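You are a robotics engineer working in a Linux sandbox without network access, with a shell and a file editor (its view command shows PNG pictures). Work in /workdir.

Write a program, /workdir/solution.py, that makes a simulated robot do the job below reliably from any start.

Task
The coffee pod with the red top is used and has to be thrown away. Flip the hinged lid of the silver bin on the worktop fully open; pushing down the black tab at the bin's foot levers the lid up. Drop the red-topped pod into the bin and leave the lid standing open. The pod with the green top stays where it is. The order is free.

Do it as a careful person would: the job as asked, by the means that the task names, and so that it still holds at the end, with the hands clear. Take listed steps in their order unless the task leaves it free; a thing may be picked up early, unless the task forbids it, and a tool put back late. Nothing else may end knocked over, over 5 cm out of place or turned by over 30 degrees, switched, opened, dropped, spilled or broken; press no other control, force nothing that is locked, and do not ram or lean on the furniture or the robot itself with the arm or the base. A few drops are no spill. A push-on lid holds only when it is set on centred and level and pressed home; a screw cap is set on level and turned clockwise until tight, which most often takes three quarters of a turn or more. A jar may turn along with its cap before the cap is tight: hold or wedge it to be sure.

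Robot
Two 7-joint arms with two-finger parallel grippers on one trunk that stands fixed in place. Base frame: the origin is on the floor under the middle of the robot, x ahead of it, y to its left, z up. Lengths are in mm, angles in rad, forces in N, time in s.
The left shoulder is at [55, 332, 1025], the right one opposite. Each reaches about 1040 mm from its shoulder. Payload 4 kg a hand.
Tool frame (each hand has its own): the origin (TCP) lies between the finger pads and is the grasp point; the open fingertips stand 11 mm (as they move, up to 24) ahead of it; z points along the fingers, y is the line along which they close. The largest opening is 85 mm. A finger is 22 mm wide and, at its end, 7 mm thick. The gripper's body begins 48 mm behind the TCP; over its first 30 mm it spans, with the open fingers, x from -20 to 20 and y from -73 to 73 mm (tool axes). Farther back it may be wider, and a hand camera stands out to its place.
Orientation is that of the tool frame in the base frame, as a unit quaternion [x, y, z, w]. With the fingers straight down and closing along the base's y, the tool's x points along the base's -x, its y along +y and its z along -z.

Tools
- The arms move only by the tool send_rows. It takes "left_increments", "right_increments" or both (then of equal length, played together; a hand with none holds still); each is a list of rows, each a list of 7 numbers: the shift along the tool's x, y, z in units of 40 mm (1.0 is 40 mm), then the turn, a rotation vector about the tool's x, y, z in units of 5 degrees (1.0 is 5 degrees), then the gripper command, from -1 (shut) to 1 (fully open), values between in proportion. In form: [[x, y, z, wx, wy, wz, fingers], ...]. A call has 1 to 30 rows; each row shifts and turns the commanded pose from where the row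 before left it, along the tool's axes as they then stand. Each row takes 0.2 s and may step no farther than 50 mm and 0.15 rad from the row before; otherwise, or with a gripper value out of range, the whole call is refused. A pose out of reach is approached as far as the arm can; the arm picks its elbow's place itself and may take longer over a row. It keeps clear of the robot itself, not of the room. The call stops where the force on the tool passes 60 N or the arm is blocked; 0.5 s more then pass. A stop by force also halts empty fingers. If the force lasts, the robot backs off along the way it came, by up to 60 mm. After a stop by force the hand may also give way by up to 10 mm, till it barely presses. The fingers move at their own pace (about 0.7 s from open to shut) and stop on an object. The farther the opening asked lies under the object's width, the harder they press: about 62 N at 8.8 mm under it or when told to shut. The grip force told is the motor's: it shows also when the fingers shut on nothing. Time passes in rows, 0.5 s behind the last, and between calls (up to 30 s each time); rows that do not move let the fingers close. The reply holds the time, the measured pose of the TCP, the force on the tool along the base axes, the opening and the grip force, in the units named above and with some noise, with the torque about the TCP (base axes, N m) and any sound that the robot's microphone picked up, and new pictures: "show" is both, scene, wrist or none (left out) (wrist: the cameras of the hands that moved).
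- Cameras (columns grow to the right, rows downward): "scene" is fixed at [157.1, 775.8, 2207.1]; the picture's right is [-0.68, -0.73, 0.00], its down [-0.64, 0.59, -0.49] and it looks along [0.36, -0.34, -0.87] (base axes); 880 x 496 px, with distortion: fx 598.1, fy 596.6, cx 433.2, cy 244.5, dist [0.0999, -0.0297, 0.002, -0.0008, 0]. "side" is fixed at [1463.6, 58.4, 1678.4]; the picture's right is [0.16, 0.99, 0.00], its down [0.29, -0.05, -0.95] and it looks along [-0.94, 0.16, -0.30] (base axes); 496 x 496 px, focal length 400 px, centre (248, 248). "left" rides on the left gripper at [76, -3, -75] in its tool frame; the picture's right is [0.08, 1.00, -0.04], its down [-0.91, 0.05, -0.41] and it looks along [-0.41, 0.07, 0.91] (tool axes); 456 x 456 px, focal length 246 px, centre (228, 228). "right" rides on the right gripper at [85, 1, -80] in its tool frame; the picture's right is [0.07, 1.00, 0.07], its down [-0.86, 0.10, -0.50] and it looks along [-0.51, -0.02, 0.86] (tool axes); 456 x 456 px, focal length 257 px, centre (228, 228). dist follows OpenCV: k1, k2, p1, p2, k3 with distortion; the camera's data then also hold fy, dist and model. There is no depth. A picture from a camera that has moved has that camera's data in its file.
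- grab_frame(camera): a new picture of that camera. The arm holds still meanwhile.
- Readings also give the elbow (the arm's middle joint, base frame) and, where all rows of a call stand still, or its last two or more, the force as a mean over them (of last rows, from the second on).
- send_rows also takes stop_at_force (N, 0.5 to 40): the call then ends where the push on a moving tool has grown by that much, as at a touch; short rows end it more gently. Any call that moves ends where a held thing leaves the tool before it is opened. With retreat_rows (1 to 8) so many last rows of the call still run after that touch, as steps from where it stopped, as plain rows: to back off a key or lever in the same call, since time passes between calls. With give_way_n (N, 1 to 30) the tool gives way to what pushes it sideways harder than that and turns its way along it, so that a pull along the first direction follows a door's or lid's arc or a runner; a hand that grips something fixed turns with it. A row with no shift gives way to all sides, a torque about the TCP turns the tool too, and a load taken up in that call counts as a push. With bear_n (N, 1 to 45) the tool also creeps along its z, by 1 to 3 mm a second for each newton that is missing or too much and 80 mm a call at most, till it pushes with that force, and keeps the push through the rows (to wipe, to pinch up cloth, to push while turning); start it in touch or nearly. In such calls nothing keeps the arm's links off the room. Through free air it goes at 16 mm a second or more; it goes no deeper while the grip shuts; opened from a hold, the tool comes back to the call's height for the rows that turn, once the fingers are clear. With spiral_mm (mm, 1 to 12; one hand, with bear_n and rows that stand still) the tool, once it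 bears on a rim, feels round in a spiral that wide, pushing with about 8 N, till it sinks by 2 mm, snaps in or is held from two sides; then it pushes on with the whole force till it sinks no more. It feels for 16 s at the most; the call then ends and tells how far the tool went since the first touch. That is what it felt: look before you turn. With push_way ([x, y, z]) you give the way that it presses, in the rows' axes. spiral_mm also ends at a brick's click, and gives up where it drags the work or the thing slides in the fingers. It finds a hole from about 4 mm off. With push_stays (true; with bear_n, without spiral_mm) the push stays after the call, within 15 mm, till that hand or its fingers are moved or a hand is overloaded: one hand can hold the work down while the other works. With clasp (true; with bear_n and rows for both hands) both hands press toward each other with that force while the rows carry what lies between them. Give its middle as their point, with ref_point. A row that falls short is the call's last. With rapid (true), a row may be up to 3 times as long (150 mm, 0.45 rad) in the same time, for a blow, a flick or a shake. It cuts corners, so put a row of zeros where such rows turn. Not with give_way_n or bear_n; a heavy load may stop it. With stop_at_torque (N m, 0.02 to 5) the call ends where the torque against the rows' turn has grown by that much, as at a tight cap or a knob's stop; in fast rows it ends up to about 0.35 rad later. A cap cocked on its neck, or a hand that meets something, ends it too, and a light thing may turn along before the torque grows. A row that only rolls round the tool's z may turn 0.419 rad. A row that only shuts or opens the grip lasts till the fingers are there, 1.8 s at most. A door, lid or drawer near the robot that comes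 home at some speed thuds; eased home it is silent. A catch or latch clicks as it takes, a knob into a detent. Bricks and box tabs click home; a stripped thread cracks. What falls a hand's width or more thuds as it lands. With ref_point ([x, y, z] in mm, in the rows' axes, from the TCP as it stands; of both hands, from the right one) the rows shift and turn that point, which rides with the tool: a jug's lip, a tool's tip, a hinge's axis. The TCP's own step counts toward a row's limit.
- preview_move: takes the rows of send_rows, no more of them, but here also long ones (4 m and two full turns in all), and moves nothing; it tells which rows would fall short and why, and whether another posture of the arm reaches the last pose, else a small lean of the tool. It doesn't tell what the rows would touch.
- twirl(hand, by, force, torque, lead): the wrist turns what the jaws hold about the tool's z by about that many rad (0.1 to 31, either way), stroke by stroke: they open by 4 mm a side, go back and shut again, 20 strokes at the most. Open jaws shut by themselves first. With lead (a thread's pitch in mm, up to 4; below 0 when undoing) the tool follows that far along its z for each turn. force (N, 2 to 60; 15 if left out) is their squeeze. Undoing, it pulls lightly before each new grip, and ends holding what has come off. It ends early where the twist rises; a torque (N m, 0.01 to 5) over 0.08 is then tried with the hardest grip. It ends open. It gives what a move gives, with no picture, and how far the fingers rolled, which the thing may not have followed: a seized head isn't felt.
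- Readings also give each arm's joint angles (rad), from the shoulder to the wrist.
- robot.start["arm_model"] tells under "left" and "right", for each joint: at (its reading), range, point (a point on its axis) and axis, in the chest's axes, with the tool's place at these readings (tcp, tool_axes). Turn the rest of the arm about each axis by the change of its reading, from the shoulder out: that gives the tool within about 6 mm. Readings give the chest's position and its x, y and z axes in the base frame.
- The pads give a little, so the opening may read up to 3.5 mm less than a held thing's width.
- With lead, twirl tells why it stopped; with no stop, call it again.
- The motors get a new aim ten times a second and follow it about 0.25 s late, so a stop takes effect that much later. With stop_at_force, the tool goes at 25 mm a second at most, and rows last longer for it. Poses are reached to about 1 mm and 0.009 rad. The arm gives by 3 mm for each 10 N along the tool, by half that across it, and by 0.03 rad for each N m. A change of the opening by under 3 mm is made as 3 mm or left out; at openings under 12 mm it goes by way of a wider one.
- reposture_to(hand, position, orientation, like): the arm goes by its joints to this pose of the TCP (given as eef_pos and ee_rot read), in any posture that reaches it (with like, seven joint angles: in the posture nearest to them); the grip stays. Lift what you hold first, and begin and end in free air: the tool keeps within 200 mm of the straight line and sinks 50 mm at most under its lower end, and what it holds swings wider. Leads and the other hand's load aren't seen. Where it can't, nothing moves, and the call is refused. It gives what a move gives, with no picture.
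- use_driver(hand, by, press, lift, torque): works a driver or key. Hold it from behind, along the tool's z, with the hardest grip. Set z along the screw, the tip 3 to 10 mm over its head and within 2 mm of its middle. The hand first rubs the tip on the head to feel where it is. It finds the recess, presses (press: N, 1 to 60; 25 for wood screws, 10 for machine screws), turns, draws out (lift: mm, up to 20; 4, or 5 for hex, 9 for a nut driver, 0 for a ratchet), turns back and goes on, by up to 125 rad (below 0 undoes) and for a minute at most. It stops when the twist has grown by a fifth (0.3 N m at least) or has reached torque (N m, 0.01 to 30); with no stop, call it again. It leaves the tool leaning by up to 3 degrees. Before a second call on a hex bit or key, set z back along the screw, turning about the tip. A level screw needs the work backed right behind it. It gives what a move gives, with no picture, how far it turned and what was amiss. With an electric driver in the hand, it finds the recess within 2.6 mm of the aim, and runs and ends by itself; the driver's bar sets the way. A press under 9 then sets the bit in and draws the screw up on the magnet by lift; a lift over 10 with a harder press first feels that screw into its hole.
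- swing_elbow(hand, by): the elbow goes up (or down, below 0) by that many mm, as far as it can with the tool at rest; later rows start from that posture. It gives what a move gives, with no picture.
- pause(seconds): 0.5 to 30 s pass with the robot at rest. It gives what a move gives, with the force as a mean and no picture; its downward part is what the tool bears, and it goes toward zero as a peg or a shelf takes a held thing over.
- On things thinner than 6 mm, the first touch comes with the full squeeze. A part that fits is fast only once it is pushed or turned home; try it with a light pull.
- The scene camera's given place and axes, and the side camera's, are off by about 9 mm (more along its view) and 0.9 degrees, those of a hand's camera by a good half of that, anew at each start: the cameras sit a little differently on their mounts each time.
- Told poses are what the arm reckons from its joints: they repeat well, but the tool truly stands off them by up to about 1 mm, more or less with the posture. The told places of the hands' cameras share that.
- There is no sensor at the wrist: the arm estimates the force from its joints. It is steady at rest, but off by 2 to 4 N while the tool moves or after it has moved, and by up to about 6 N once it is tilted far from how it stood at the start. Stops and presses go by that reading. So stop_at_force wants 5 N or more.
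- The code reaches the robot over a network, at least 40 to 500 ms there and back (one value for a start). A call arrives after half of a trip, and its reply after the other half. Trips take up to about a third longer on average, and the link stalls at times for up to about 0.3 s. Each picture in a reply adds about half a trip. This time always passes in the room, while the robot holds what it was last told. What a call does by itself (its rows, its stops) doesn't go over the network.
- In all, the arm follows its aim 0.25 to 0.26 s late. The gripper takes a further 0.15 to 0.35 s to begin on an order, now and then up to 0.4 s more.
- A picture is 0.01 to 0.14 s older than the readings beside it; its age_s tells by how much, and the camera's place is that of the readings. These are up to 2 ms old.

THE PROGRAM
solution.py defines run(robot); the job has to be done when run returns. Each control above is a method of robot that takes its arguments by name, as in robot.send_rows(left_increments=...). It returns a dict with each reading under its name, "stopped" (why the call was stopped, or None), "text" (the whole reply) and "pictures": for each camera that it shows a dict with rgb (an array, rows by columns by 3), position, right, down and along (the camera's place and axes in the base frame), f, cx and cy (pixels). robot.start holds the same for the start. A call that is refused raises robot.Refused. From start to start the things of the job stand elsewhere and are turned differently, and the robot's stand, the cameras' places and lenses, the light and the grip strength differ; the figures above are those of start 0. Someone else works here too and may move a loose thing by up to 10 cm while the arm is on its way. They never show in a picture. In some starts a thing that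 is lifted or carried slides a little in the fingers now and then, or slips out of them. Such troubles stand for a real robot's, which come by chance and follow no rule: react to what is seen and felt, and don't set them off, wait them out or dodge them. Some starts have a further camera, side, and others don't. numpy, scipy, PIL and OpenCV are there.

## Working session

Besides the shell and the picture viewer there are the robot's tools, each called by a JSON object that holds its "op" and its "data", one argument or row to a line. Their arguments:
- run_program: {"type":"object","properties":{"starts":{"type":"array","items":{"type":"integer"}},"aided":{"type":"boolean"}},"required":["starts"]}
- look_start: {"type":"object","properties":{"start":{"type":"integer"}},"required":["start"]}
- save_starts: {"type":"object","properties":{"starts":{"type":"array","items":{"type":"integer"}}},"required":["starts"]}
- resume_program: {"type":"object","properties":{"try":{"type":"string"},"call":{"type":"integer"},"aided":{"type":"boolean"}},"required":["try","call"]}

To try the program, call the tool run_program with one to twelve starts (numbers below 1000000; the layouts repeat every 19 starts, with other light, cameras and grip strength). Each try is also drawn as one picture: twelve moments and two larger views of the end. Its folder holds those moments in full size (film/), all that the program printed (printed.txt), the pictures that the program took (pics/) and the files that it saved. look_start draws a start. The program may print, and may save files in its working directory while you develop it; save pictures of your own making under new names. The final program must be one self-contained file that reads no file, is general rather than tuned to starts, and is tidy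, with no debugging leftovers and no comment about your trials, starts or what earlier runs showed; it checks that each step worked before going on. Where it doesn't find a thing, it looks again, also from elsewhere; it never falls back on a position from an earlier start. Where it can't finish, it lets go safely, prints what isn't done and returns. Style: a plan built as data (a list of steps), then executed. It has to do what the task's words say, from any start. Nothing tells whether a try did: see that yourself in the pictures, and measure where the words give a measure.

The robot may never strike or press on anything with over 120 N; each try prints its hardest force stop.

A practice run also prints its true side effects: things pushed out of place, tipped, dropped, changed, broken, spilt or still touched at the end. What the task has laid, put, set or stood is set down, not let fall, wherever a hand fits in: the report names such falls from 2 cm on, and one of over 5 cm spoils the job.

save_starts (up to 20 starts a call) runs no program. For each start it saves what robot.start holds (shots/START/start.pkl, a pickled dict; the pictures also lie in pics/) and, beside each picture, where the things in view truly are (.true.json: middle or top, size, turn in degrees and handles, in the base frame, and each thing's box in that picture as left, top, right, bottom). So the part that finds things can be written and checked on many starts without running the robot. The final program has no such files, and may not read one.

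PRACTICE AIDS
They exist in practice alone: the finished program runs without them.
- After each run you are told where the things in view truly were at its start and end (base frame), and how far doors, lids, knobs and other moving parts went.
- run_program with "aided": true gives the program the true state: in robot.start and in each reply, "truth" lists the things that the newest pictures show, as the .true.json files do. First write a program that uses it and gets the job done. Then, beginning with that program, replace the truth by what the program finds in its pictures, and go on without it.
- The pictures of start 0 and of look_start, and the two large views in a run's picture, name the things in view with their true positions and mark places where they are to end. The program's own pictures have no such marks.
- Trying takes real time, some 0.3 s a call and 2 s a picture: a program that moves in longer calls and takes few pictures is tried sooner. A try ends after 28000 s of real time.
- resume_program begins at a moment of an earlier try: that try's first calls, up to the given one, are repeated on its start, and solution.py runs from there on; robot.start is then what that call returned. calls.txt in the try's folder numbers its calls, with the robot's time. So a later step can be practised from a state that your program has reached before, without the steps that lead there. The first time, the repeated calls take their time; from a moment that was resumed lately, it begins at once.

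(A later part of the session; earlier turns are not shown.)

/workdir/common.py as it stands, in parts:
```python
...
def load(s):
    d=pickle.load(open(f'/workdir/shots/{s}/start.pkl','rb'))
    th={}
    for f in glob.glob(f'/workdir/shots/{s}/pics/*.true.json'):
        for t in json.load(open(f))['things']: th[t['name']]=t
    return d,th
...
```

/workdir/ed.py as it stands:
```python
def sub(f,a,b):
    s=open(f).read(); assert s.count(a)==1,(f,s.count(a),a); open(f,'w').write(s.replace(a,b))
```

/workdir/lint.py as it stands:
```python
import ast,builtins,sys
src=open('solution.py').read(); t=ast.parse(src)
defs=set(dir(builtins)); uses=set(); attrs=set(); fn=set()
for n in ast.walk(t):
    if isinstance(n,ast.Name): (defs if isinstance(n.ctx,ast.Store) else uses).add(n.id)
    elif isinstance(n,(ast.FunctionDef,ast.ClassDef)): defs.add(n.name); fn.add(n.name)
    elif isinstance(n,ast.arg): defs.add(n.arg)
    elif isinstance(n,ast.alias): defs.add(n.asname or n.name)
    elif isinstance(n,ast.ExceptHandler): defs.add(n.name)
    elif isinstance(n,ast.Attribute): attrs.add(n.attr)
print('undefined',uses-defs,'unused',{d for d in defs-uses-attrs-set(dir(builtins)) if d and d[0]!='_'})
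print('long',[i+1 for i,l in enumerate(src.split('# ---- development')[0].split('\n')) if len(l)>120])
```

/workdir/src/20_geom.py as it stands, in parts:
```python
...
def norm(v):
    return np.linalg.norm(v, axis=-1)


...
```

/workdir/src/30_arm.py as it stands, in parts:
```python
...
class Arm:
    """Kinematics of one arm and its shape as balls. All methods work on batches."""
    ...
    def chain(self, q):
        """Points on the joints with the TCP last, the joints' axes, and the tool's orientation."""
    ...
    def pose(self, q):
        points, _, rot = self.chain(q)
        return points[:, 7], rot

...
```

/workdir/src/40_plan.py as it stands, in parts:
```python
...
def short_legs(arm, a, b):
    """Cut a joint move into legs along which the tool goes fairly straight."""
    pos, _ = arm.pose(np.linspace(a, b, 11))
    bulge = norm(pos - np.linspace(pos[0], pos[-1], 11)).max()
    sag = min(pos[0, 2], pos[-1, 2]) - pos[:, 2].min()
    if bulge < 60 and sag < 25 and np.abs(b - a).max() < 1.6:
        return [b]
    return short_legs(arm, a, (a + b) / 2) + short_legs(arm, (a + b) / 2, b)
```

```bash
cd /workdir && cat src/70_belief.py; cat src/exp3.py; cat an2.py; cat ed.py build.sh common.py
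```

```text
# -------------------------------------------------------------------- what is known of the scene

@dataclass
class Model:
    """How a thing shows in a picture."""
    image: np.ndarray
    indices: list       # the quantities that its place depends on
    frame_at: object    # state -> its frame
    parts: tuple        # convex solids, each with the sign of its contrast
    usable: object      # state, solid, points on its outline -> which of them can be seen


@dataclass
class Match:
    """A model fitted to a picture."""
    mean: np.ndarray
    cov: np.ndarray
    share: float = 0.0      # of the outline in view, what lies on an edge
    count: int = 0          # how many points of it do
    surprise: float = 0.0   # squared distance from the belief, in standard deviations


class Belief:
    """A Kalman filter over where the things stand and how each camera sits on its mount."""
    LEVEL, BIN, HEADING, SCALE, POD_SCALE = [0], [1, 2], [3], [4], [5]
    PODS = {"red": [6, 7], "green": [8, 9]}
    CAMERAS = {name: list(range(10 + 6 * k, 16 + 6 * k)) for k, name in enumerate(("scene", "side", "left", "right"))}
    HEADINGS = np.radians(np.arange(0, 360, 2.5))

    def __init__(self):
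        fixed, hand = [8, 8, 18, 0.013, 0.013, 0.013], [4, 4, 9, 0.008, 0.008, 0.008]
        self.mean = np.r_[WORKTOP_HEIGHT, 700, 0, 0, 1, 1, np.zeros(28)]
        self.cov = np.diag(np.r_[9, 1e3, 1e3, 3, 0.025, 0.025, [1e3] * 4, fixed, fixed, hand, hand] ** 2)
        self.heading_votes = np.zeros(len(self.HEADINGS))
        self.found = set()
        self.lid = 0.0
        self.worktop = self.basket = None

    def bin_at(self, state):
        x, y, heading, scale = state[self.BIN + self.HEADING + self.SCALE]
        return Frame(np.array([x, y, state[0]]), turn(heading * UP), scale)

    def pod_at(self, state, colour):
        return Frame(state[self.PODS[colour] + self.LEVEL], np.eye(3), state[self.POD_SCALE[0]])

    @property
    def bin(self):
        return self.bin_at(self.mean)

    def pod(self, colour):
        return self.pod_at(self.mean, colour)

    def doubt(self, indices):
        return np.sqrt(self.cov[indices, indices].sum())

    def assume(self, indices, values, spreads):
        """Forget what was known of these quantities."""
        self.mean[indices] = values
        self.cov[indices] = self.cov[:, indices] = 0
        self.cov[indices, indices] = np.square(spreads)

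    def align(self, view):
        view.correct(self.mean[self.CAMERAS[view.name]])
        return view

    def admit(self, view):
        """Take up a new picture: no camera's told place is quite as steady as its mount."""
        camera = self.CAMERAS[view.name]
        self.cov[camera, camera] += np.square([0.6, 0.6, 0.6, 0.001, 0.001, 0.001])
        return self.align(view)

    def fit(self, view, model, guess, reaches=(6, 4, 2.5, 2)):
        """Match a thing's outlines to the edges in a picture, beginning at a guess of the state."""
        camera = self.CAMERAS[view.name]
        indices, state = model.indices + camera, guess.copy()
        prior, spread = self.cov[np.ix_(indices, indices)], self.cov[:, indices]

        def pixels_at(trial, points):
            view.correct(trial[camera])
            return view.project(model.frame_at(trial).to_base(points))

        for reach in reaches:
            view.correct(state[camera])
            outlines = [view.outline(model.frame_at(state), solid, 3.0) for solid, _ in model.parts]
            keep = [model.usable(state, solid, points) for (solid, _), (points, _) in zip(model.parts, outlines)]
            points, normals = (np.concatenate([o[i][k] for o, k in zip(outlines, keep)]) for i in (0, 1))
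            signs = np.repeat([sign for _, sign in model.parts], [k.sum() for k in keep])
            if len(points) < 8:
                self.align(view)
                return Match(guess, self.cov)
            pixels = pixels_at(state, points)
            offsets, contrast = edge_offsets(model.image, pixels, normals, signs, reach)
            jac = np.stack([((pixels_at(state + 1e-4 * np.eye(len(state))[i], points) - pixels) * normals).sum(1)
                            for i in indices], 1) / 1e-4
            wanted = offsets + jac @ (state - self.mean)[indices]
            trust = np.clip(contrast / 0.1 - 0.2, 0, 1) / (0.25 * (1 + len(points) / 25))
            residual = offsets / reach
            for _ in range(4):
                weighted = jac.T * (trust / (1 + (residual / 0.8) ** 2))
                gain = np.linalg.solve(np.eye(len(indices)) + weighted @ jac @ prior, weighted)
                residual = wanted - jac @ prior @ gain @ wanted
            state = self.mean + spread @ gain @ wanted
        self.align(view)
        cov = self.cov - spread @ gain @ jac @ spread.T
        hits = (np.abs(residual) < 1.2) & (contrast > 0.035)
        self.dbgpts = pixels, hits, offsets, normals, contrast
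        return Match(state, (cov + cov.T) / 2, hits.mean(), hits.sum(), (gain @ wanted) @ prior @ (gain @ wanted))

    def accept(self, view, match):
        self.mean, self.cov = match.mean, match.cov
        self.align(view)

    def locate(self, view, model, guess, place, least):
        """Fit a thing where it is believed to be, else at the guess. Returns the match, or None."""
        def good(match):
            return match.share > 0.55 and match.count >= least and match.surprise < 35

        stayed = max((self.fit(view, model, start) for start in (self.mean, guess)), key=lambda m: good(m) * m.share)
        if good(stayed):
            return stayed
        before = Match(self.mean.copy(), self.cov.copy())
        self.assume(place, guess[place], [60, 60])
        moved = self.fit(view, model, guess)
        if good(moved) and moved.share > 0.7:
            return moved
        self.accept(view, before)
        return None

    def see_bin(self, view):
        """Take the bin in a picture into account. Returns whether it was seen."""
        def usable(state, solid, points):
            frame = self.bin_at(state)
            spots, eye = frame.to_base(points * [1.015, 1.015, 1]), frame.to_local(view.frame.origin)
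            keep = view.shows(spots) & ~hidden_by_bin(frame, self.lid, view.frame.origin, spots)
            keep &= sample(brightest, view.project(spots)) > 0.45
            if solid is PEDAL or solid is LIP:
                return keep & (norm(points[:, :2]) > 132)
            if solid is KNUCKLE:
                return keep & (np.abs(points[:, 1]) > 33)
            facing = (unit(eye - points)[:, :2] * unit(points[:, :2])).sum(1)
            return keep & (facing > 0.12) & (eye[2] > solid[0, 2] + 30)

        self.align(view)
        known, guess, before = "bin" in self.found, self.mean.copy(), self.bin
        brightest = cv2.dilate(view.grey, np.ones((9, 9))) / ground_colour(view, before.origin).mean()
        foot, scale = search_bin(view, before.origin, 140 if known else 1000, [before.scale] if known else [0.96, 1, 1.04])
        guess[self.BIN + self.SCALE] = foot[0], foot[1], scale
        model = Model(blur(np.sqrt(view.grey), 0.7), self.LEVEL + self.BIN + self.SCALE, self.bin_at, BANDS, usable)
        match = self.locate(view, model, guess, self.BIN, 40)
        self.dbg = [match and (round(match.share, 2), match.count, round(match.surprise))]
        if not match:
            return False
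        if self.doubt(self.BIN) > 50:
            self.heading_votes[:] = 0
            self.found.discard("heading")
        view.correct(match.mean[self.CAMERAS[view.name]])
        evidence = heading_evidence(view, self.bin_at(match.mean), self.lid, self.HEADINGS)
        self.heading_votes += evidence
        best = self.heading_votes.argmax()
        rival = self.heading_votes[np.cos(self.HEADINGS - self.HEADINGS[best]) < 0.9].max()
        self.dbg.append((np.degrees(self.HEADINGS[evidence.argmax()]), evidence.max().round(), evidence[best].round(), self.heading_votes[best].round(), rival.round()))
        if self.heading_votes[best] > max(rival, 0) + 6:
            if "heading" not in self.found or np.cos(self.HEADINGS[best] - guess[self.HEADING]) < 0.98:
                self.assume(self.HEADING, self.HEADINGS[best], 0.08)
                self.found.add("heading")
                match.mean[self.HEADING] = self.HEADINGS[best]
            tabs = ((PEDAL, 1), (LIP, 1), (KNUCKLE, 1)) if self.lid == 0 else ((PEDAL, 1),)
            model = replace(model, indices=model.indices + self.HEADING, parts=BANDS + tabs)
            match = self.fit(view, model, match.mean, (4, 3, 2))
        self.accept(view, match)
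        self.found.add("bin")
        return True

    def see_lid(self, views):
        """Measure the lid's angle. Returns whether the pictures showed it."""
        angles = np.radians(np.arange(0, 99, 0.5))
        evidence = sum(lid_evidence(self.align(view), self.bin, angles) for view in views)
        best = ndimage.gaussian_filter1d(evidence, 1).argmax()
        rival = evidence[np.abs(angles - angles[best]) > 0.12].max()
        self.dbg = [np.degrees(angles[best]), evidence[best].round(), rival.round()]
        if evidence[best] < max(rival, 0) + 5:
            return False
        self.lid = angles[best] if angles[best] > 0.06 else 0.0
        return True

    def see_pod(self, view, colour):
        """Take the pod with that colour on top into account. Returns whether it was seen."""
        def usable(state, _, points):
            spots = self.pod_at(state, colour).to_base(points)
            return view.shows(spots) & ~hidden_by_bin(self.bin, self.lid, view.frame.origin, spots)

        foot = search_pod(self.align(view), colour, self.worktop, self.bin, self.lid)
        if foot is None:
            return False
        guess, place = self.mean.copy(), self.PODS[colour]
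        guess[place] = foot[:2]
        red, green, blue = np.moveaxis(blur(view.rgb, 0.7) / ground_colour(view, foot), 2, 0)
        image = (green + blue) / 2 - red if colour == "red" else 2 * (red + blue) - 4 * green
        model = Model(image, self.LEVEL + self.POD_SCALE + place, lambda state: self.pod_at(state, colour),
                      ((POD_TOP, 1),), usable)
        match = self.locate(view, model, guess, place, 6)
        self.dbg = [match and (round(match.share, 2), match.count, round(match.surprise))]
        if match:
            self.accept(view, match)
            self.found.add(colour)
        return bool(match)


import pickle
def run(robot):
    job=Job(robot); job.find_bin(); h=job.hands[0]; o=job.hands[1]; out=[]
    sp=job.space(h,[o.posture])
    for i in range(260):
        q0=h.posture
        Q=np.clip(q0+RNG.normal(0,1,(600,7))*RNG.uniform(.2,.7),h.arm.low+.07,h.arm.high-.07)
        P,_=h.arm.pose(Q)
        ok=(sp.clearance(Q)>45)&(P[:,2]>1200)&(P[:,0]>100)&(Q[:,3]>.3)&(h.arm.chain(Q)[0][:,3,2]>1120)&(np.abs(Q-q0).max(1)<1.6)
        for q in Q[ok]:
            if len(short_legs(h.arm,q0,q))==1 and sp.clearance(between(q0,q)).min()>min(40,sp.clearance(q0[None])[0]-1): break
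        else: continue
        p,R=h.arm.pose(q[None]); msg=None
        try: job.readings.update(robot.reposture_to(hand='left',position=p[0].tolist(),orientation=Rotation.from_matrix(R[0]).as_quat().tolist(),like=q.tolist())); msg=job.readings['text'][:200]
        except robot.Refused as e: msg='REFUSED '+str(e)
        out.append((q0,q,h.posture,msg,job.readings['t']))
    pickle.dump(out,open('moves.pkl','wb'))
from t_bel import *
out=pickle.load(open(sys.argv[1],'rb')); arm=Arm('left',load(11)[0])
rows=[]
for q0,q,r,m,t in out:
    P,_,R=arm.chain(np.linspace(q0,q,21)); p=P[:,7]; el=norm(arm.chain(r[None])[0][0,3]-P[-1,3])
    lab=(2 if m.startswith('REF') else 1 if (el>30 or np.abs(q-r).max()>.3) else 0)
    rows.append((lab,P[0,[3,5,7],2].round().tolist(),P[-1,[3,5,7],2].round().tolist(),(P[-1,[3,5,7],2]-P[0,[3,5,7],2]).round().tolist(),R[[0,-1],2,2].round(2).tolist(),round(el),P[-1,[3,5,7],:2].round().tolist()))
for r in sorted(rows,key=lambda r:(-r[0],r[3][1]))[:75]: print(*r)
def sub(f,a,b):
    s=open(f).read(); assert s.count(a)==1,(f,s.count(a),a); open(f,'w').write(s.replace(a,b))
cd /workdir; cat src/[1-9]*.py src/dev.py > solution.py; python -c "import solution"
python lint.py
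import pickle,json,glob,numpy as np
def load(s):
    d=pickle.load(open(f'/workdir/shots/{s}/start.pkl','rb'))
    th={}
    for f in glob.glob(f'/workdir/shots/{s}/pics/*.true.json'):
        for t in json.load(open(f))['things']: th[t['name']]=t
    return d,th
def truth(th):
    l=th['trash can lid']; h=np.array(l['handles'][0]); p=np.array(l['pivot'])
    u=(h-p)[:2]; u/=np.linalg.norm(u)
    c=np.array(l['centre'][:2])-0.7*u
    z=th['dark roast pod']['foot_top_z'][0]
    return dict(c=c,yaw=np.arctan2(u[1],u[0]),z=z,red=np.array(th['dark roast pod']['centre'][:2]),green=np.array(th['house blend pod']['centre'][:2]) if 'house blend pod' in th else None)
import cv2
from PIL import Image
def proj(p,X):
    X=np.asarray(X,float)-p['position']
    z=X@p['along']; x=X@p['right']/z; y=X@p['down']/z
    if p.get('dist') is not None:
        k1,k2,p1,p2,k3=p['dist']; r=np.minimum(x*x+y*y,2.2)
        g=1+k1*r+k2*r*r+k3*r**3
        x,y=x*g+2*p1*x*y+p2*(r+2*x*x),y*g+p1*(r+2*y*y)+2*p2*x*y
    uv=np.stack([p['cx']+p['f']*x,p['cy']+p.get('fy',p['f'])*y],-1)
    uv[z<=0]=-1e4
    return uv
def ortho(p,O,ex,ey,nx,ny,res):
    i,j=np.meshgrid(np.arange(nx),np.arange(ny))
    X=np.asarray(O,float)+i[...,None]*res*np.asarray(ex,float)+j[...,None]*res*np.asarray(ey,float)
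    uv=proj(p,X).astype(np.float32)
    return cv2.remap(p['rgb'],uv[...,0],uv[...,1],cv2.INTER_LINEAR)
def sheet(ims,cols,out):
    H=max(i.shape[0] for i in ims);W=max(i.shape[1] for i in ims)
    rows=(len(ims)+cols-1)//cols
    M=np.zeros((rows*H,cols*W,3),np.uint8)
    for k,i in enumerate(ims): M[k//cols*H:k//cols*H+i.shape[0],k%cols*W:k%cols*W+i.shape[1]]=i
    Image.fromarray(M).save(out)
def loadpic(path):
    p={k:(np.array(v) if isinstance(v,list) else v) for k,v in json.load(open(path[:-4]+'.json')).items()}
    p['rgb']=np.array(Image.open(path).convert('RGB')); return p
def room(s):
    d,th=load(s%19); t=truth(th)
    if s%19==9: g=np.array([445.,-240.]); a=np.radians(-4.)
    else: g=t['green']; a=np.radians(th['house blend pod']['yaw']+90)
    A=np.array([[np.cos(a),-np.sin(a),0],[np.sin(a),np.cos(a),0],[0,0,1]])
    return np.r_[g,t['z']]-A@np.array([136,-156,0]),A
def line(im,p,P,col,sc=1):
    P=np.asarray(P,float); Q=np.concatenate([np.linspace(a,b,8) for a,b in zip(P[:-1],P[1:])])
    uv=proj(p,Q)*sc
    for a,b in zip(uv[:-1],uv[1:]):
        if np.abs([a,b]).max()<5000: cv2.line(im,tuple(np.int32(a*8)),tuple(np.int32(b*8)),col,1,cv2.LINE_AA,3)
def boxlines(lo,hi):
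    c=lambda z:[[lo[0],lo[1],z],[hi[0],lo[1],z],[hi[0],hi[1],z],[lo[0],hi[1],z],[lo[0],lo[1],z]]
    return [c(lo[2]),c(hi[2])]+[[a,b] for a,b in zip(c(lo[2]),c(hi[2]))]
def circ(x,y,z,r):
    t=np.linspace(0,2*np.pi,25); return np.c_[x+r*np.cos(t),y+r*np.sin(t),z+0*t]
def ray(p,uv):
    K=np.array([[p['f'],0,p['cx']],[0,p.get('fy',p['f']),p['cy']],[0,0,1]])
    x,y=cv2.undistortPoints(np.array([[uv]],float),K,np.array(p.get('dist',np.zeros(5)),float))[0,0]
    d=x*p['right']+y*p['down']+p['along']; return d/np.linalg.norm(d)
def tri(rays):
    M=sum(np.eye(3)-np.outer(d,d) for o,d in rays); b=sum((np.eye(3)-np.outer(d,d))@o for o,d in rays)
    X=np.linalg.solve(M,b); return X,[round(float(np.linalg.norm(np.cross(X-o,d)))) for o,d in rays]
```

```bash
cd /workdir && cat t_bel.py feas.py; sh build.sh; cat > an3.py <<'E'
from t_bel import *
out=pickle.load(open(sys.argv[1],'rb')); arm=Arm('left',load(11)[0])
X=[];Y=[]
for q0,q,r,m,t in out:
    P,_,R=arm.chain(np.linspace(q0,q,21)); p=P[:,7]; el=norm(arm.chain(r[None])[0][0,3]-P[-1,3])
    lab=(2 if m.startswith('REF') else 1 if (el>30 or np.abs(q-r).max()>.3) else 0)
    z=P[:,:,2]
    f=dict(dw=z[-1,5]-z[0,5],de=z[-1,3]-z[0,3],dt=z[-1,7]-z[0,7],d6=z[-1,6]-z[0,6])
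    f['mw']=z[:,5].min()-z[0,5]; f['me']=z[:,3].min()-z[0,3]; f['m6']=z[:,6].min()-z[0,6]
    f['a']=min(f['mw'],f['me'])-min(f['dt'],0)
    f['b']=min(f['mw'],f['me'])-f['dt']
    f['c']=min(f['mw'],f['me'],f['m6'])-min(f['dt'],0)
    f['low']=z[:,3:7].min()-z[0,3:7].min()-min(f['dt'],0)
    f['low2']=z[:,3:7].min()-z[0,3:7].min()-f['dt']
    f['low3']=z[:,3:7].min()-z[0,3:7].min()
    f['low4']=z[:,3:7].min()-min(z[0,3:7].min(),z[0,7],z[-1,7])
    X.append(f);Y.append(lab)
Y=np.array(Y)
for k in X[0]:
    v=np.array([x[k] for x in X])
    print(k,'bad',np.sort(v[Y>0]).round()[[0,5,-10,-5,-4,-3,-2,-1]],'good',np.sort(v[Y==0]).round()[[0,1,2,3,5,10,20,40,80]])
print(np.bincount(Y))
E
OMP_NUM_THREADS=1 python an3.py runs/011_start11/moves.pkl
```

```text
import sys,time
from common import *
exec(''.join(open(f).read() for f in sorted(glob.glob('src/[1-7]*.py'))))
np.set_printoptions(suppress=True,linewidth=200,legacy='1.25')
def mkview(start,rd,n,p):
    arms={a:Arm(a,start) for a in('left','right')}
    b=[arms[a].balls(np.array(rd[a+'_joint angles'])[None],min(85,rd[a+'_width'])) for a in arms]
    return View(n,p,(np.concatenate([x[0][0] for x in b]),np.concatenate([x[1] for x in b])))
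def err(b,t): return 'bin',(b.bin.origin-np.r_[t['c'],t['z']]).round(1),round((np.degrees(b.mean[3]-t['yaw'])+180)%360-180,1),b.mean[4].round(3),'sd',b.doubt([1,2]).round(1),b.doubt([0]).round(1),np.degrees(b.doubt([3])).round(1),'red',(b.mean[6:8]-t['red']).round(1)
if __name__=='__main__':
  cams=sys.argv[1].split(',')
  for s in map(int,sys.argv[2:]):
    d,th=load(s); t=truth(th); b=Belief(); t0=time.time(); o=[]
    for n in cams:
        v=mkview(d,d,n,d['pictures'][n]); b.see_bin(v); o+=[n,b.dbg]
        if b.worktop is None: b.worktop=search_worktop(v,b.bin)
        o.append(''.join(c[0] if b.see_pod(v,c) else '-' for c in('red','green')))
    print(s,*err(b,t),round(time.time()-t0),'s',round(np.degrees(t['yaw'])%360),*o,flush=True)
import sys,time,subprocess
from t_bel import *
def setup(s):
    d,th=load(s); t=truth(th); O,A=room(s); W=Frame(O,A)
    B=Frame(np.r_[t['c'],t['z']],turn([0,0,t['yaw']])); red=np.r_[t['red'],t['z']+22]
    arms={n:Arm(n,d) for n in('left','right')}; Q={n:np.array(d[n+'_joint angles']) for n in arms}
    return d,W,B,red,W.to_base([136,-156,22]),arms,Q
if __name__=='__main__':
  for s in map(int,sys.argv[1:]):
    d,W,B,red,green,arms,Q=setup(s); out=[];t0=time.time()
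    b=Belief(); V=[mkview(d,d,n,d['pictures'][n]) for n in('scene','left','right')]
    for v in V: b.see_bin(v)
    W2=search_worktop(b.align(V[0]),b.bin)
    K=search_basket([b.align(v) for v in V],W2); out+=[(W2.origin-W.origin).round(),np.degrees(turn_between(W.axes,W2.axes)[2]).round(1),K[0][:2],K[1][:2],search_basket.dbg.round(2)]
    for n in arms:
        sp=Space(arms[n],W2,K,B,(0,),(np.array([red,green]),np.array([33,33])))
        op=replace(sp,lid_angles=(LID_OPEN,),others=(green[None],np.array([33])))
        r=[pedal_strokes(sp,Q[n]),push_strokes(sp,Q[n],LID_BY_PEDAL),catch_strokes(sp,Q[n]),grasp_strokes(op,Q[n],red+11*UP),drop_strokes(op,Q[n])]
        out.append(n[0]+' '+' '.join(k+':'+(str(round(a[0].score)) if a else '-') for k,a in zip('ped push catch grasp drop'.split(),r)))
    print(s,*out,round(time.time()-t0,1),flush=True)
undefined set() unused set()
long [1037, 1052, 1216]
dw bad [-515. -244.  -57.   -4.   30.   36.   40.   90.] good [-285. -247. -228. -208. -200. -177. -146.  -94.  -42.]
de bad [-242. -179.  -20.    6.    8.   19.   39.   55.] good [-227. -154. -136. -132. -122.  -96.  -64.  -35.   -7.]
dt bad [-373. -112.   89.  124.  136.  138.  168.  204.] good [-494. -403. -375. -333. -306. -275. -225. -158.  -66.]
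d6 bad [-386. -163.   32.   57.   64.   64.   89.  128.] good [-359. -349. -271. -260. -254. -234. -176. -123.  -54.]
mw bad [-515. -244.  -57.   -4.    0.    0.    0.    0.] good [-285. -247. -228. -208. -200. -177. -146.  -94.  -42.]
me bad [-242. -179.  -20.    0.    0.    0.    0.    0.] good [-227. -154. -136. -132. -122.  -96.  -64.  -35.   -7.]
m6 bad [-386. -163.    0.    0.    0.    0.    0.    0.] good [-359. -349. -271. -260. -254. -234. -176. -123.  -54.]
a bad [-242. -181.  -74.  -61.  -60.  -60.    0.  164.] good [-169. -119. -113.  -88.  -68.  -49.  -40.  -22.    0.]
b bad [-409. -239.  -95.  -74.  -68.  -68.  -63.  164.] good [-438. -387. -367. -362. -324. -293. -240. -161.  -85.]
c bad [-242. -181.  -74.  -61.  -60.  -60.    0.   75.] good [-169. -119. -113.  -88.  -68.  -49.  -40.  -22.    0.]
low bad [-242. -130.    0.   48.   55.   93.   97.  260.] good [-83. -58. -52. -49. -43. -34. -16.   0.   0.]
low2 bad [-409. -186.  -33.   48.   55.   93.   97.  260.] good [-438. -387. -367. -362. -324. -293. -233. -153.  -63.]
low3 bad [-344. -206.  -26.    0.    0.    0.    0.    0.] good [-174. -152. -140. -137. -132. -122.  -87.  -47.  -11.]
low4 bad [-272. -206.  -21.    0.    0.   35.   41.   60.] good [-136. -122. -122. -110.  -96.  -77.  -50.  -25.    0.]
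[221  12  27]
```

```bash
cd /workdir && cat >> an3.py <<'E'
for (q0,q,r,m,t),x,y in sorted(zip(out,X,Y),key=lambda a:a[1]['a']):
    if (y==0 and x['a']<-45) or y>0:
        P,_,R=arm.chain(np.linspace(q0,q,21)); z=P[:,:,2]
        print(y,round(x['a']),z[0,[3,5,6,7]].round(),(z[-1]-z[0])[[3,5,6,7]].round(),R[[0,-1],2,2].round(2),(q-q0).round(2),m[:0])
print({m for _,_,_,m,_ in out if m.startswith('REF')})
E
OMP_NUM_THREADS=1 python an3.py runs/011_start11/moves.pkl | tail -n +16
```

```text
2 -242 [1391. 1523. 1456. 1399.] [-242.  -82.   53.  168.] [-0.4   0.41] [-0.11  0.75 -0.03 -0.04  0.23 -0.26 -0.52] 
2 -239 [1418. 1589. 1607. 1621.] [-137. -515. -386. -276.] [0.1  0.88] [-0.4   0.55  0.26  0.82 -0.84  0.56  0.42] 
2 -237 [1418. 1589. 1607. 1621.] [ -84. -259. -131.  -22.] [0.1  0.87] [-0.04  0.37  0.68  0.13 -1.37  0.48  0.21] 
2 -236 [1375. 1598. 1529. 1470.] [ -20. -277. -149.  -40.] [-0.41  0.35] [-0.3   0.08  0.3   0.85  0.56 -0.33  1.12] 
2 -206 [1391. 1523. 1456. 1399.] [-206.  -96.   29.  136.] [-0.4   0.35] [-0.24  0.66 -0.14  0.16 -0.62 -0.32  0.33] 
2 -181 [1374. 1589. 1560. 1536.] [-232. -261. -163.  -80.] [-0.17  0.41] [-0.02 -0.7  -0.02  0.07  0.02 -0.59  0.22] 
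0 -169 [1419. 1410. 1333. 1268.] [-227.  -70.  -63.  -57.] [-0.46 -0.42] [-0.31  0.81  0.5  -0.04  0.29  0.13  0.27] 
2 -165 [1446. 1683. 1740. 1788.] [ -31. -244. -155.  -79.] [0.34 0.87] [ 0.71  0.35  0.53  0.42 -1.3   0.23 -0.55] 
1 -153 [1431. 1631. 1569. 1516.] [-153.  -49.   45.  123.] [-0.37  0.18] [-0.24 -0.65 -0.49 -0.36 -0.43  0.37 -0.  ] 
2 -140 [1436. 1460. 1403. 1353.] [   8. -161.  -85.  -21.] [-0.35  0.11] [ 0.07 -0.27 -0.64  0.8   0.44  0.08 -0.51] 
2 -137 [1374. 1589. 1560. 1536.] [-197. -170. -111.  -60.] [-0.17  0.18] [ 0.41 -0.61 -0.27  0.21  0.19 -0.13 -0.53] 
2 -130 [1336. 1277. 1323. 1362.] [-179. -242. -172. -112.] [0.27 0.69] [ 0.08  0.51  0.23 -0.38 -0.41  0.25 -0.67] 
2 -129 [1336. 1277. 1323. 1362.] [-129.  -99.  -12.   63.] [0.27 0.8 ] [ 0.18  0.39 -0.41 -0.1  -0.19 -0.06 -0.14] 
1 -125 [1300. 1465. 1367. 1284.] [-125.  -23.   64.  138.] [-0.58 -0.06] [-0.21 -0.34 -0.35 -0.03  0.09 -0.27 -0.23] 
2 -121 [1389. 1610. 1585. 1564.] [-164. -378. -313. -258.] [-0.15  0.24] [ 0.27  0.54  0.74  0.07  0.13  0.43 -1.38] 
0 -119 [1378. 1551. 1394. 1261.] [  49. -119.  -29.   47.] [-0.94 -0.4 ] [-0.33 -0.27  0.34  0.57 -0.46 -0.16 -0.75] 
2 -116 [1318. 1557. 1549. 1543.] [-116.  -97.  -28.   29.] [-0.04  0.36] [ 0.19 -0.33 -0.31 -0.33 -0.33  0.43  0.05] 
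0 -113 [1445. 1542. 1400. 1280.] [ -15. -146.  -85.  -33.] [-0.85 -0.48] [-0.49  0.22  0.34  0.34 -0.61  0.12 -0.3 ] 
1 -112 [1312. 1536. 1422. 1326.] [ -77. -112.  -48.    6.] [-0.68 -0.3 ] [ 0.13  0.23 -0.01  0.06 -0.37  0.54 -0.09] 
1 -109 [1435. 1356. 1285. 1225.] [-109.   40.  128.  204.] [-0.43  0.1 ] [ 0.34 -0.55  0.39 -0.61 -0.29  0.36 -0.09] 
2 -104 [1440. 1475. 1444. 1417.] [   6. -104.  -47.    2.] [-0.19  0.16] [-0.56 -0.16 -0.46  0.51  0.67  0.15  0.1 ] 
2 -104 [1421. 1584. 1600. 1613.] [ -32. -104.  -10.   70.] [0.09 0.66] [ 0.25  0.17  0.82  0.03  0.51 -0.24  0.75] 
2 -95 [1374. 1589. 1560. 1536.] [ -15. -207. -155. -112.] [-0.17  0.13] [ 0.76 -0.06  1.24  0.   -0.03 -1.    0.31] 
2 -92 [1363. 1645. 1647. 1649.] [-210. -234. -184. -142.] [0.01 0.31] [-0.39  0.63  0.37 -0.01  0.11  0.24  0.14] 
2 -90 [1318. 1557. 1549. 1543.] [-90. -88.  11.  96.] [-0.04  0.55] [-0.06 -0.27 -0.1   0.17  0.28 -0.66 -0.28] 
2 -90 [1441. 1719. 1791. 1851.] [ -3. -90. -34.  13.] [0.43 0.76] [ 0.26  0.34  0.05  0.22 -0.19 -0.96 -0.12] 
0 -88 [1438. 1422. 1367. 1321.] [-154. -179. -131.  -91.] [-0.33 -0.04] [ 0.05  0.72  0.09 -0.62 -1.01  0.06  0.39] 
1 -85 [1236. 1381. 1459. 1526.] [-85. -31.  -5.  17.] [0.47 0.62] [ 0.57  0.22  0.58  0.29 -0.21  0.33 -0.12] 
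2 -84 [1432. 1435. 1427. 1421.] [-84. -39.   7.  45.] [-0.05  0.22] [-0.6   0.44 -0.43 -0.47 -0.02  0.41 -0.43] 
2 -82 [1346. 1277. 1306. 1331.] [-41. -92. -48. -11.] [0.17 0.44] [-0.17  0.14 -0.31  0.29  0.27 -0.5  -0.37] 
2 -80 [1387. 1646. 1700. 1746.] [  39. -113.  -70.  -33.] [0.33 0.59] [ 0.26 -0.23 -0.12  0.57 -0.39 -0.24 -0.21] 
2 -80 [1421. 1584. 1600. 1613.] [ 19. -80.  -7.  54.] [0.09 0.53] [-0.15 -0.52 -0.01  0.77  0.19 -0.24  0.7 ] 
0 -76 [1207. 1339. 1269. 1210.] [194. -76.  -5.  56.] [-0.42  0.01] [ 0.15 -1.59 -0.32  0.42 -0.47  0.14  0.14] 
1 -76 [1426. 1433. 1366. 1309.] [-76.  90.  89.  89.] [-0.4 -0.4] [ 0.15  0.39  0.46 -0.13 -0.02 -0.02 -0.54] 
2 -74 [1441. 1724. 1823. 1908.] [-42. -83. -43.  -9.] [0.6  0.83] [ 0.04  0.33 -0.37  0.03  0.06 -0.6   0.23] 
1 -68 [1372. 1508. 1595. 1668.] [-73. -57. -29.  -5.] [0.52 0.69] [ 0.51  0.27 -0.81 -0.09  0.12 -0.02  0.01] 
0 -68 [1445. 1387. 1349. 1317.] [-27. -68. -17.  27.] [-0.22  0.08] [-0.34  0.32  0.24 -0.17 -0.61  0.54  0.18] 
1 -68 [1334. 1508. 1484. 1464.] [ -21. -143. -107.  -76.] [-0.14  0.08] [ 0.24 -0.07  0.37  0.24 -0.71 -0.61 -0.24] 
2 -63 [1375. 1598. 1529. 1470.] [ -42. -131.  -97.  -68.] [-0.41 -0.21] [ 0.37  0.16  0.13  0.21  0.3  -0.18 -0.27] 
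2 -62 [1440. 1475. 1444. 1417.] [  3. -62.  39. 124.] [-0.19  0.41] [ 0.05 -0.28 -0.3   0.48  0.64 -0.56  0.09] 
2 -61 [1389. 1629. 1630. 1632.] [ 55. -61.  32. 111.] [0.01 0.57] [-0.1  -0.43  0.07  0.73  0.67 -0.23  0.53] 
1 -60 [1278. 1346. 1402. 1450.] [-60.  36.  57.  75.] [0.34 0.47] [-0.34  0.17  0.3  -0.64 -0.01  0.21  0.53] 
1 -60 [1421. 1556. 1582. 1603.] [-60.  -4.  64. 122.] [0.15 0.56] [-0.03  0.3  -0.32 -0.39 -0.61  0.27  0.24] 
0 -59 [1388. 1588. 1698. 1790.] [-34. -59. -15.  23.] [0.65 0.92] [-0.68  0.14  0.22 -0.08 -0.44  0.5   0.15] 
0 -58 [1398. 1411. 1404. 1397.] [-58. -21.  31.  75.] [-0.05  0.26] [ 0.33  0.23  0.58 -0.45  0.08  0.32 -0.17] 
0 -57 [1342. 1470. 1468. 1466.] [-71. -95. -64. -38.] [-0.01  0.17] [-0.47  0.23 -0.1  -0.11  0.01  0.02  0.06] 
0 -52 [1365. 1360. 1364. 1367.] [-52.  20.  62.  97.] [0.02 0.27] [-0.05 -0.18 -0.3   0.02  0.02  0.02 -0.27] 
0 -49 [1318. 1557. 1549. 1543.] [-87. -94. -67. -45.] [-0.04  0.12] [-0.47 -0.26  0.02 -0.06 -0.45  0.26  0.12] 
0 -49 [1347. 1646. 1770. 1876.] [-95. -91. -67. -46.] [0.74 0.89] [-0.59 -0.3  -0.18  0.36  0.21 -0.35 -0.81] 
0 -48 [1441. 1380. 1361. 1344.] [-48.  72. 112. 145.] [-0.12  0.12] [-0.22  0.36 -0.47 -0.46  0.47 -0.61 -0.48] 
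0 -47 [1389. 1610. 1585. 1564.] [ -33. -130. -104.  -83.] [-0.15  0.  ] [-0.2   0.14  0.08  0.3   0.08  0.13 -0.04] 
1 0 [1285. 1505. 1367. 1249.] [ 2. 30. 55. 76.] [-0.82 -0.68] [-0.16 -0.01  0.22  0.05 -0.32  0.03 -0.19] 
1 164 [1408. 1646. 1776. 1886.] [-113. -209. -298. -373.] [0.77 0.24] [-0.18  0.45  0.09  0.63 -0.56  0.38 -0.07] 
{'REFUSED it found no way there; nothing moved'}
```

```bash
cd /workdir && python - <<'E'
from ed import sub
sub('src/40_plan.py','''    """Cut a joint move into legs along which the tool goes fairly straight."""
    pos, _ = arm.pose(np.linspace(a, b, 11))
    bulge = norm(pos - np.linspace(pos[0], pos[-1], 11)).max()
    sag = min(pos[0, 2], pos[-1, 2]) - pos[:, 2].min()
    if bulge < 60 and sag < 25 and np.abs(b - a).max() < 1.6:
''','''    """Cut a joint move into legs along which the tool goes fairly straight and no joint sags."""
    points = arm.chain(np.linspace(a, b, 11))[0]
    pos, heights = points[:, 7], points[..., 2]
    bulge = norm(pos - np.linspace(pos[0], pos[-1], 11)).max()
    sag = (heights[0] - heights).max() - max(pos[0, 2] - pos[-1, 2], 0)
    if bulge < 60 and sag < 45 and np.abs(b - a).max() < 1.6:
''')
E
cat >> an3.py <<'E'
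for (q0,q,r,m,t),x,y in zip(out,X,Y):
    if y>0 and x['a']>-50: print(q0.round(2),q.round(2),r.round(2),arm.low.round(2),arm.high.round(2))
E
OMP_NUM_THREADS=1 python an3.py runs/011_start11/moves.pkl | tail -n 2; sh build.sh
```

```text
[ 0.48  0.89  2.04  0.66  1.39 -1.83 -0.8 ] [ 0.32  0.89  2.26  0.71  1.07 -1.81 -1.  ] [ 0.38  0.8   2.01  0.71  1.35 -1.7  -0.94] [-3.05 -2.2  -3.05  0.03 -3.05 -2.04 -3.05] [3.05 2.2  3.05 2.53 3.05 2.04 3.05]
[-0.04  0.42  1.97  0.77 -1.21 -0.02  1.48] [-0.22  0.86  2.06  1.4  -1.77  0.36  1.41] [-0.1   0.53  1.63  1.4  -1.27 -0.09  1.35] [-3.05 -2.2  -3.05  0.03 -3.05 -2.04 -3.05] [3.05 2.2  3.05 2.53 3.05 2.04 3.05]
undefined set() unused set()
long [1038, 1053, 1217]
```

{"op": "run_program", "data": {
  "starts": [17,11]
}}

```text
start 17: the program ran to its end; ended at 259 s after 142 calls; force stops 0; side effects: none; picture: runs/012_start17/film.png
truly, at the start (base frame, mm): trash can lid middle [641.0, 330.0, 1276.0], turned to -0.0 degrees (shut 0.0, open 94.0); dark roast pod middle [785.0, 25.0, 934.0], turned 174.0 degrees; trash can pedal middle [492.0, 327.0, 952.0], turned to -0.0 degrees (shut 0.0, open 6.0); house blend pod middle [521.0, 512.0, 934.0], turned -87.0 degrees; trash can middle [642.0, 330.0, 1085.0], turned -89.0 degrees
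truly, at the end (base frame, mm): trash can lid middle [790.0, 334.0, 1387.0], turned to 94.0 degrees (shut 0.0, open 94.0)
truly, parts that move: trash can lid turns from 0 (shut) to 94 (open) degrees: -0 at the start, -0 to 94 on the way, 94 at the end; trash can pedal turns from 0 (shut) to 6 (open) degrees: -0 at the start, -0 to 6.5 on the way, -0 at the end; peninsula top drawer slides from 0 (shut) to 410 (open) mm: 0 at the start, 0 to 0 on the way, 0 at the end; filter tap lever turns from 0 (shut) to 60 (open) degrees: 0 at the start, 0 to 0 on the way, 0 at the end
'] [336. 169. 348. 225.] [('right', 53), ('left', 91), None] 
   travel right [ 347. -504. 1124.] 181 t=208.5 cpu=0.2 
   travel left [ 745.   44. 1022.] 115 t=214.8 cpu=0.7 
   study ['scene', 'side', 'left'] {'red', 'green', 'bin'}
DBG grip 43.019663773066284 46.4 25.3
== pick_up_pod t=225.9 cpu=4.6 bin [641.  330.8 913.5] 181.3 0.994 sd 1.2 lid 94.0 red [783.3  26.7] ['bin', 'green', 'heading', 'red'] [336. 169. 348. 225.] [('right', 53), ('left', 91), ('left', 115)] 
   travel left [ 618.  320. 1324.] 58 t=234.0 cpu=0.2 
   study ['scene', 'side'] {'bin'}
   lid True [94.0, 61.0, 15.0]
DBG drop 46.4 25.2
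DBG t: 239.7
left_eef_pos: [640.5, 331.4, 1239.4]
left_ee_rot: [0.938, 0.183, 0.286, -0.064]
left_ft_force: [-0.2, -0.2, 1.6]
left_mean force: [-0.24, -0.21, 1.52]
left_wrist_torque: [-0.06, 0.09, 0.15]
left_width: 68.4
left_grasp_force: 0.1
left_joint angles: [0.264, 0.286, 0.164, 1.07, 0.253, 1.272, - ['stopped', 'text', 't', 'left_eef_pos', 'left_ee_rot', 'left_ft_force', 'left_wrist_torque', 'left_width', 'left_grasp_force', 'left_joint angles', 'left_elbow', 'right_eef_pos', 'right_ee_rot', 'right_ft_force', 'right_wrist_torque', 'right_width', 'right_grasp_force', 'right_joint angles', 'right_elbow', 'chest position', 'chest axes', 'pictures', 'arm_model', 'left_mean force', 'right_mean force', "right joints allow a turn about the tool's z of", 'heard', "left joints allow a turn about the tool's z of"]
== drop_pod t=242.9 cpu=1.5 bin [641.  330.8 913.4] 181.3 0.994 sd 1.2 lid 94.0 red [783.3  26.7] ['bin', 'green', 'heading', 'red'] [336. 169. 348. 225.] [('right', 53), ('left', 91), ('left', 115)] 
   travel left [ 592.  332. 1292.] 67 t=245.1 cpu=0.0 
   study ['scene', 'side', 'left'] {'green', 'bin'}
== check_pod t=245.1 cpu=1.9 bin [641.  330.8 913.4] 181.3 0.994 sd 1.2 lid 94.0 red [783.3  26.6] ['bin', 'green', 'heading', 'red'] [336. 169. 348. 225.] [('right', 53), ('left', 91), ('left', 115)] 
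   travel left [ 122.  631. 1121.] 170 t=256.7 cpu=0.2 
== clear_hands t=256.7 cpu=0.5 bin [641.  330.8 913.4] 181.3 0.994 sd 1.2 lid 94.0 red [783.3  26.6] ['bin', 'green', 'heading', 'red'] [336. 169. 348. 225.] [('right', 53), ('left', 91), ('left', 115)] 
   study ['scene', 'side', 'left', 'right'] {'green', 'bin'}
   lid True [94.0, 62.0, 24.0]
== check_lid t=256.7 cpu=2.0 bin [641.  330.8 913.4] 181.3 0.994 sd 1.2 lid 94.0 red [783.3  26.6] ['bin', 'green', 'heading', 'red'] [336. 169. 348. 225.] [('right', 53), ('left', 91), ('left', 115)]

start 11: the program ran to its end; ended at 135 s after 71 calls; force stops 0; side effects: none; picture: runs/012_start11/film.png
truly, at the start (base frame, mm): trash can lid middle [801.0, -586.0, 1276.0], turned to -0.0 degrees (shut 0.0, open 94.0); dark roast pod middle [518.0, -616.0, 934.0], turned 44.0 degrees; house blend pod middle [525.0, -175.0, 934.0], turned -85.0 degrees
truly, at the end (base frame, mm): trash can lid middle [737.0, -720.0, 1387.0], turned to 94.0 degrees (shut 0.0, open 94.0)
truly, parts that move: trash can lid turns from 0 (shut) to 94 (open) degrees: -0 at the start, -0 to 94 on the way, 94 at the end; trash can pedal turns from 0 (shut) to 6 (open) degrees: -0 at the start, -0 to 6.5 on the way, -0 at the end; peninsula top drawer slides from 0 (shut) to 410 (open) mm: 0 at the start, 0 to 0 on the way, 0 at the end
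d_pod t=74.3 cpu=1.2 bin [ 801.  -587.4  911.9] 64.6 0.996 sd 5.6 lid 93.5 red [ 518.1 -617.8] ['bin', 'green', 'heading', 'red'] [292. 149. 304. 157.] [('right', 25), None, None] 
   travel right [ 511. -586. 1022.] 106 t=95.9 cpu=0.5 
   study ['scene', 'side', 'right'] {'red', 'bin', 'green'}
DBG grip 41.8569973108355 45.9 33.4
== pick_up_pod t=107.8 cpu=4.4 bin [ 800.3 -587.6  911.9] 64.5 0.995 sd 3.5 lid 93.5 red [ 517.8 -617.1] ['bin', 'green', 'heading', 'red'] [292. 149. 304. 157.] [('right', 25), None, ('right', 106)] 
   travel right [ 769. -570. 1318.] 50 t=115.7 cpu=0.2 
   study ['scene', 'side'] {'bin'}
   lid True [93.5, 62.0, 26.0]
DBG drop 45.9 33.8
DBG t: 120.8
left_eef_pos: [373.1, 335.7, 1129.0]
left_ee_rot: [0.0, 1.0, 0.001, -0.001]
left_ft_force: [0.7, -1.2, 0.2]
left_mean force: [0.61, -1.26, 0.37]
left_wrist_torque: [-0.04, 0.17, 0.06]
left_width: 85.1
left_grasp_force: 0.1
left_joint angles: [1.904, -0.581, 1.162, 1.62, 0.538, 1.751, 2.433] ['stopped', 'text', 't', 'left_eef_pos', 'left_ee_rot', 'left_ft_force', 'left_wrist_torque', 'left_width', 'left_grasp_force', 'left_joint angles', 'left_elbow', 'right_eef_pos', 'right_ee_rot', 'right_ft_force', 'right_wrist_torque', 'right_width', 'right_grasp_force', 'right_joint angles', 'right_elbow', 'chest position', 'chest axes', 'pictures', 'arm_model', 'left_mean force', 'right_mean force', "right joints allow a turn about the tool's z of", 'heard']
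== drop_pod t=123.3 cpu=1.5 bin [ 800.3 -587.6  911.9] 64.4 0.995 sd 3.5 lid 93.5 red [ 517.8 -617.1] ['bin', 'green', 'heading', 'red'] [292. 149. 304. 157.] [('right', 25), None, ('right', 106)] 
   travel right [ 701. -540. 1325.] 32 t=125.4 cpu=0.0 
   study ['scene', 'side', 'right'] {'bin', 'green'}
== check_pod t=125.4 cpu=1.9 bin [ 800.3 -587.6  911.8] 64.4 0.995 sd 3.5 lid 93.5 red [ 517.8 -617.2] ['bin', 'green', 'heading', 'red'] [292. 149. 304. 157.] [('right', 25), None, ('right', 106)] 
   travel right [ 129. -401. 1213.] 173 t=133.4 cpu=0.0 
== clear_hands t=133.4 cpu=0.3 bin [ 800.3 -587.6  911.8] 64.4 0.995 sd 3.5 lid 93.5 red [ 517.8 -617.2] ['bin', 'green', 'heading', 'red'] [292. 149. 304. 157.] [('right', 25), None, ('right', 106)] 
   study ['scene', 'side', 'left', 'right'] {'bin', 'green'}
   lid True [93.5, 84.0, 23.0]
== check_lid t=133.4 cpu=2.2 bin [ 799.8 -587.4  913.5] 64.3 0.997 sd 2.9 lid 93.5 red [ 516.8 -616.5] ['bin', 'green', 'heading', 'red'] [292. 149. 304. 157.] [('right', 25), None, ('right', 106)]
```

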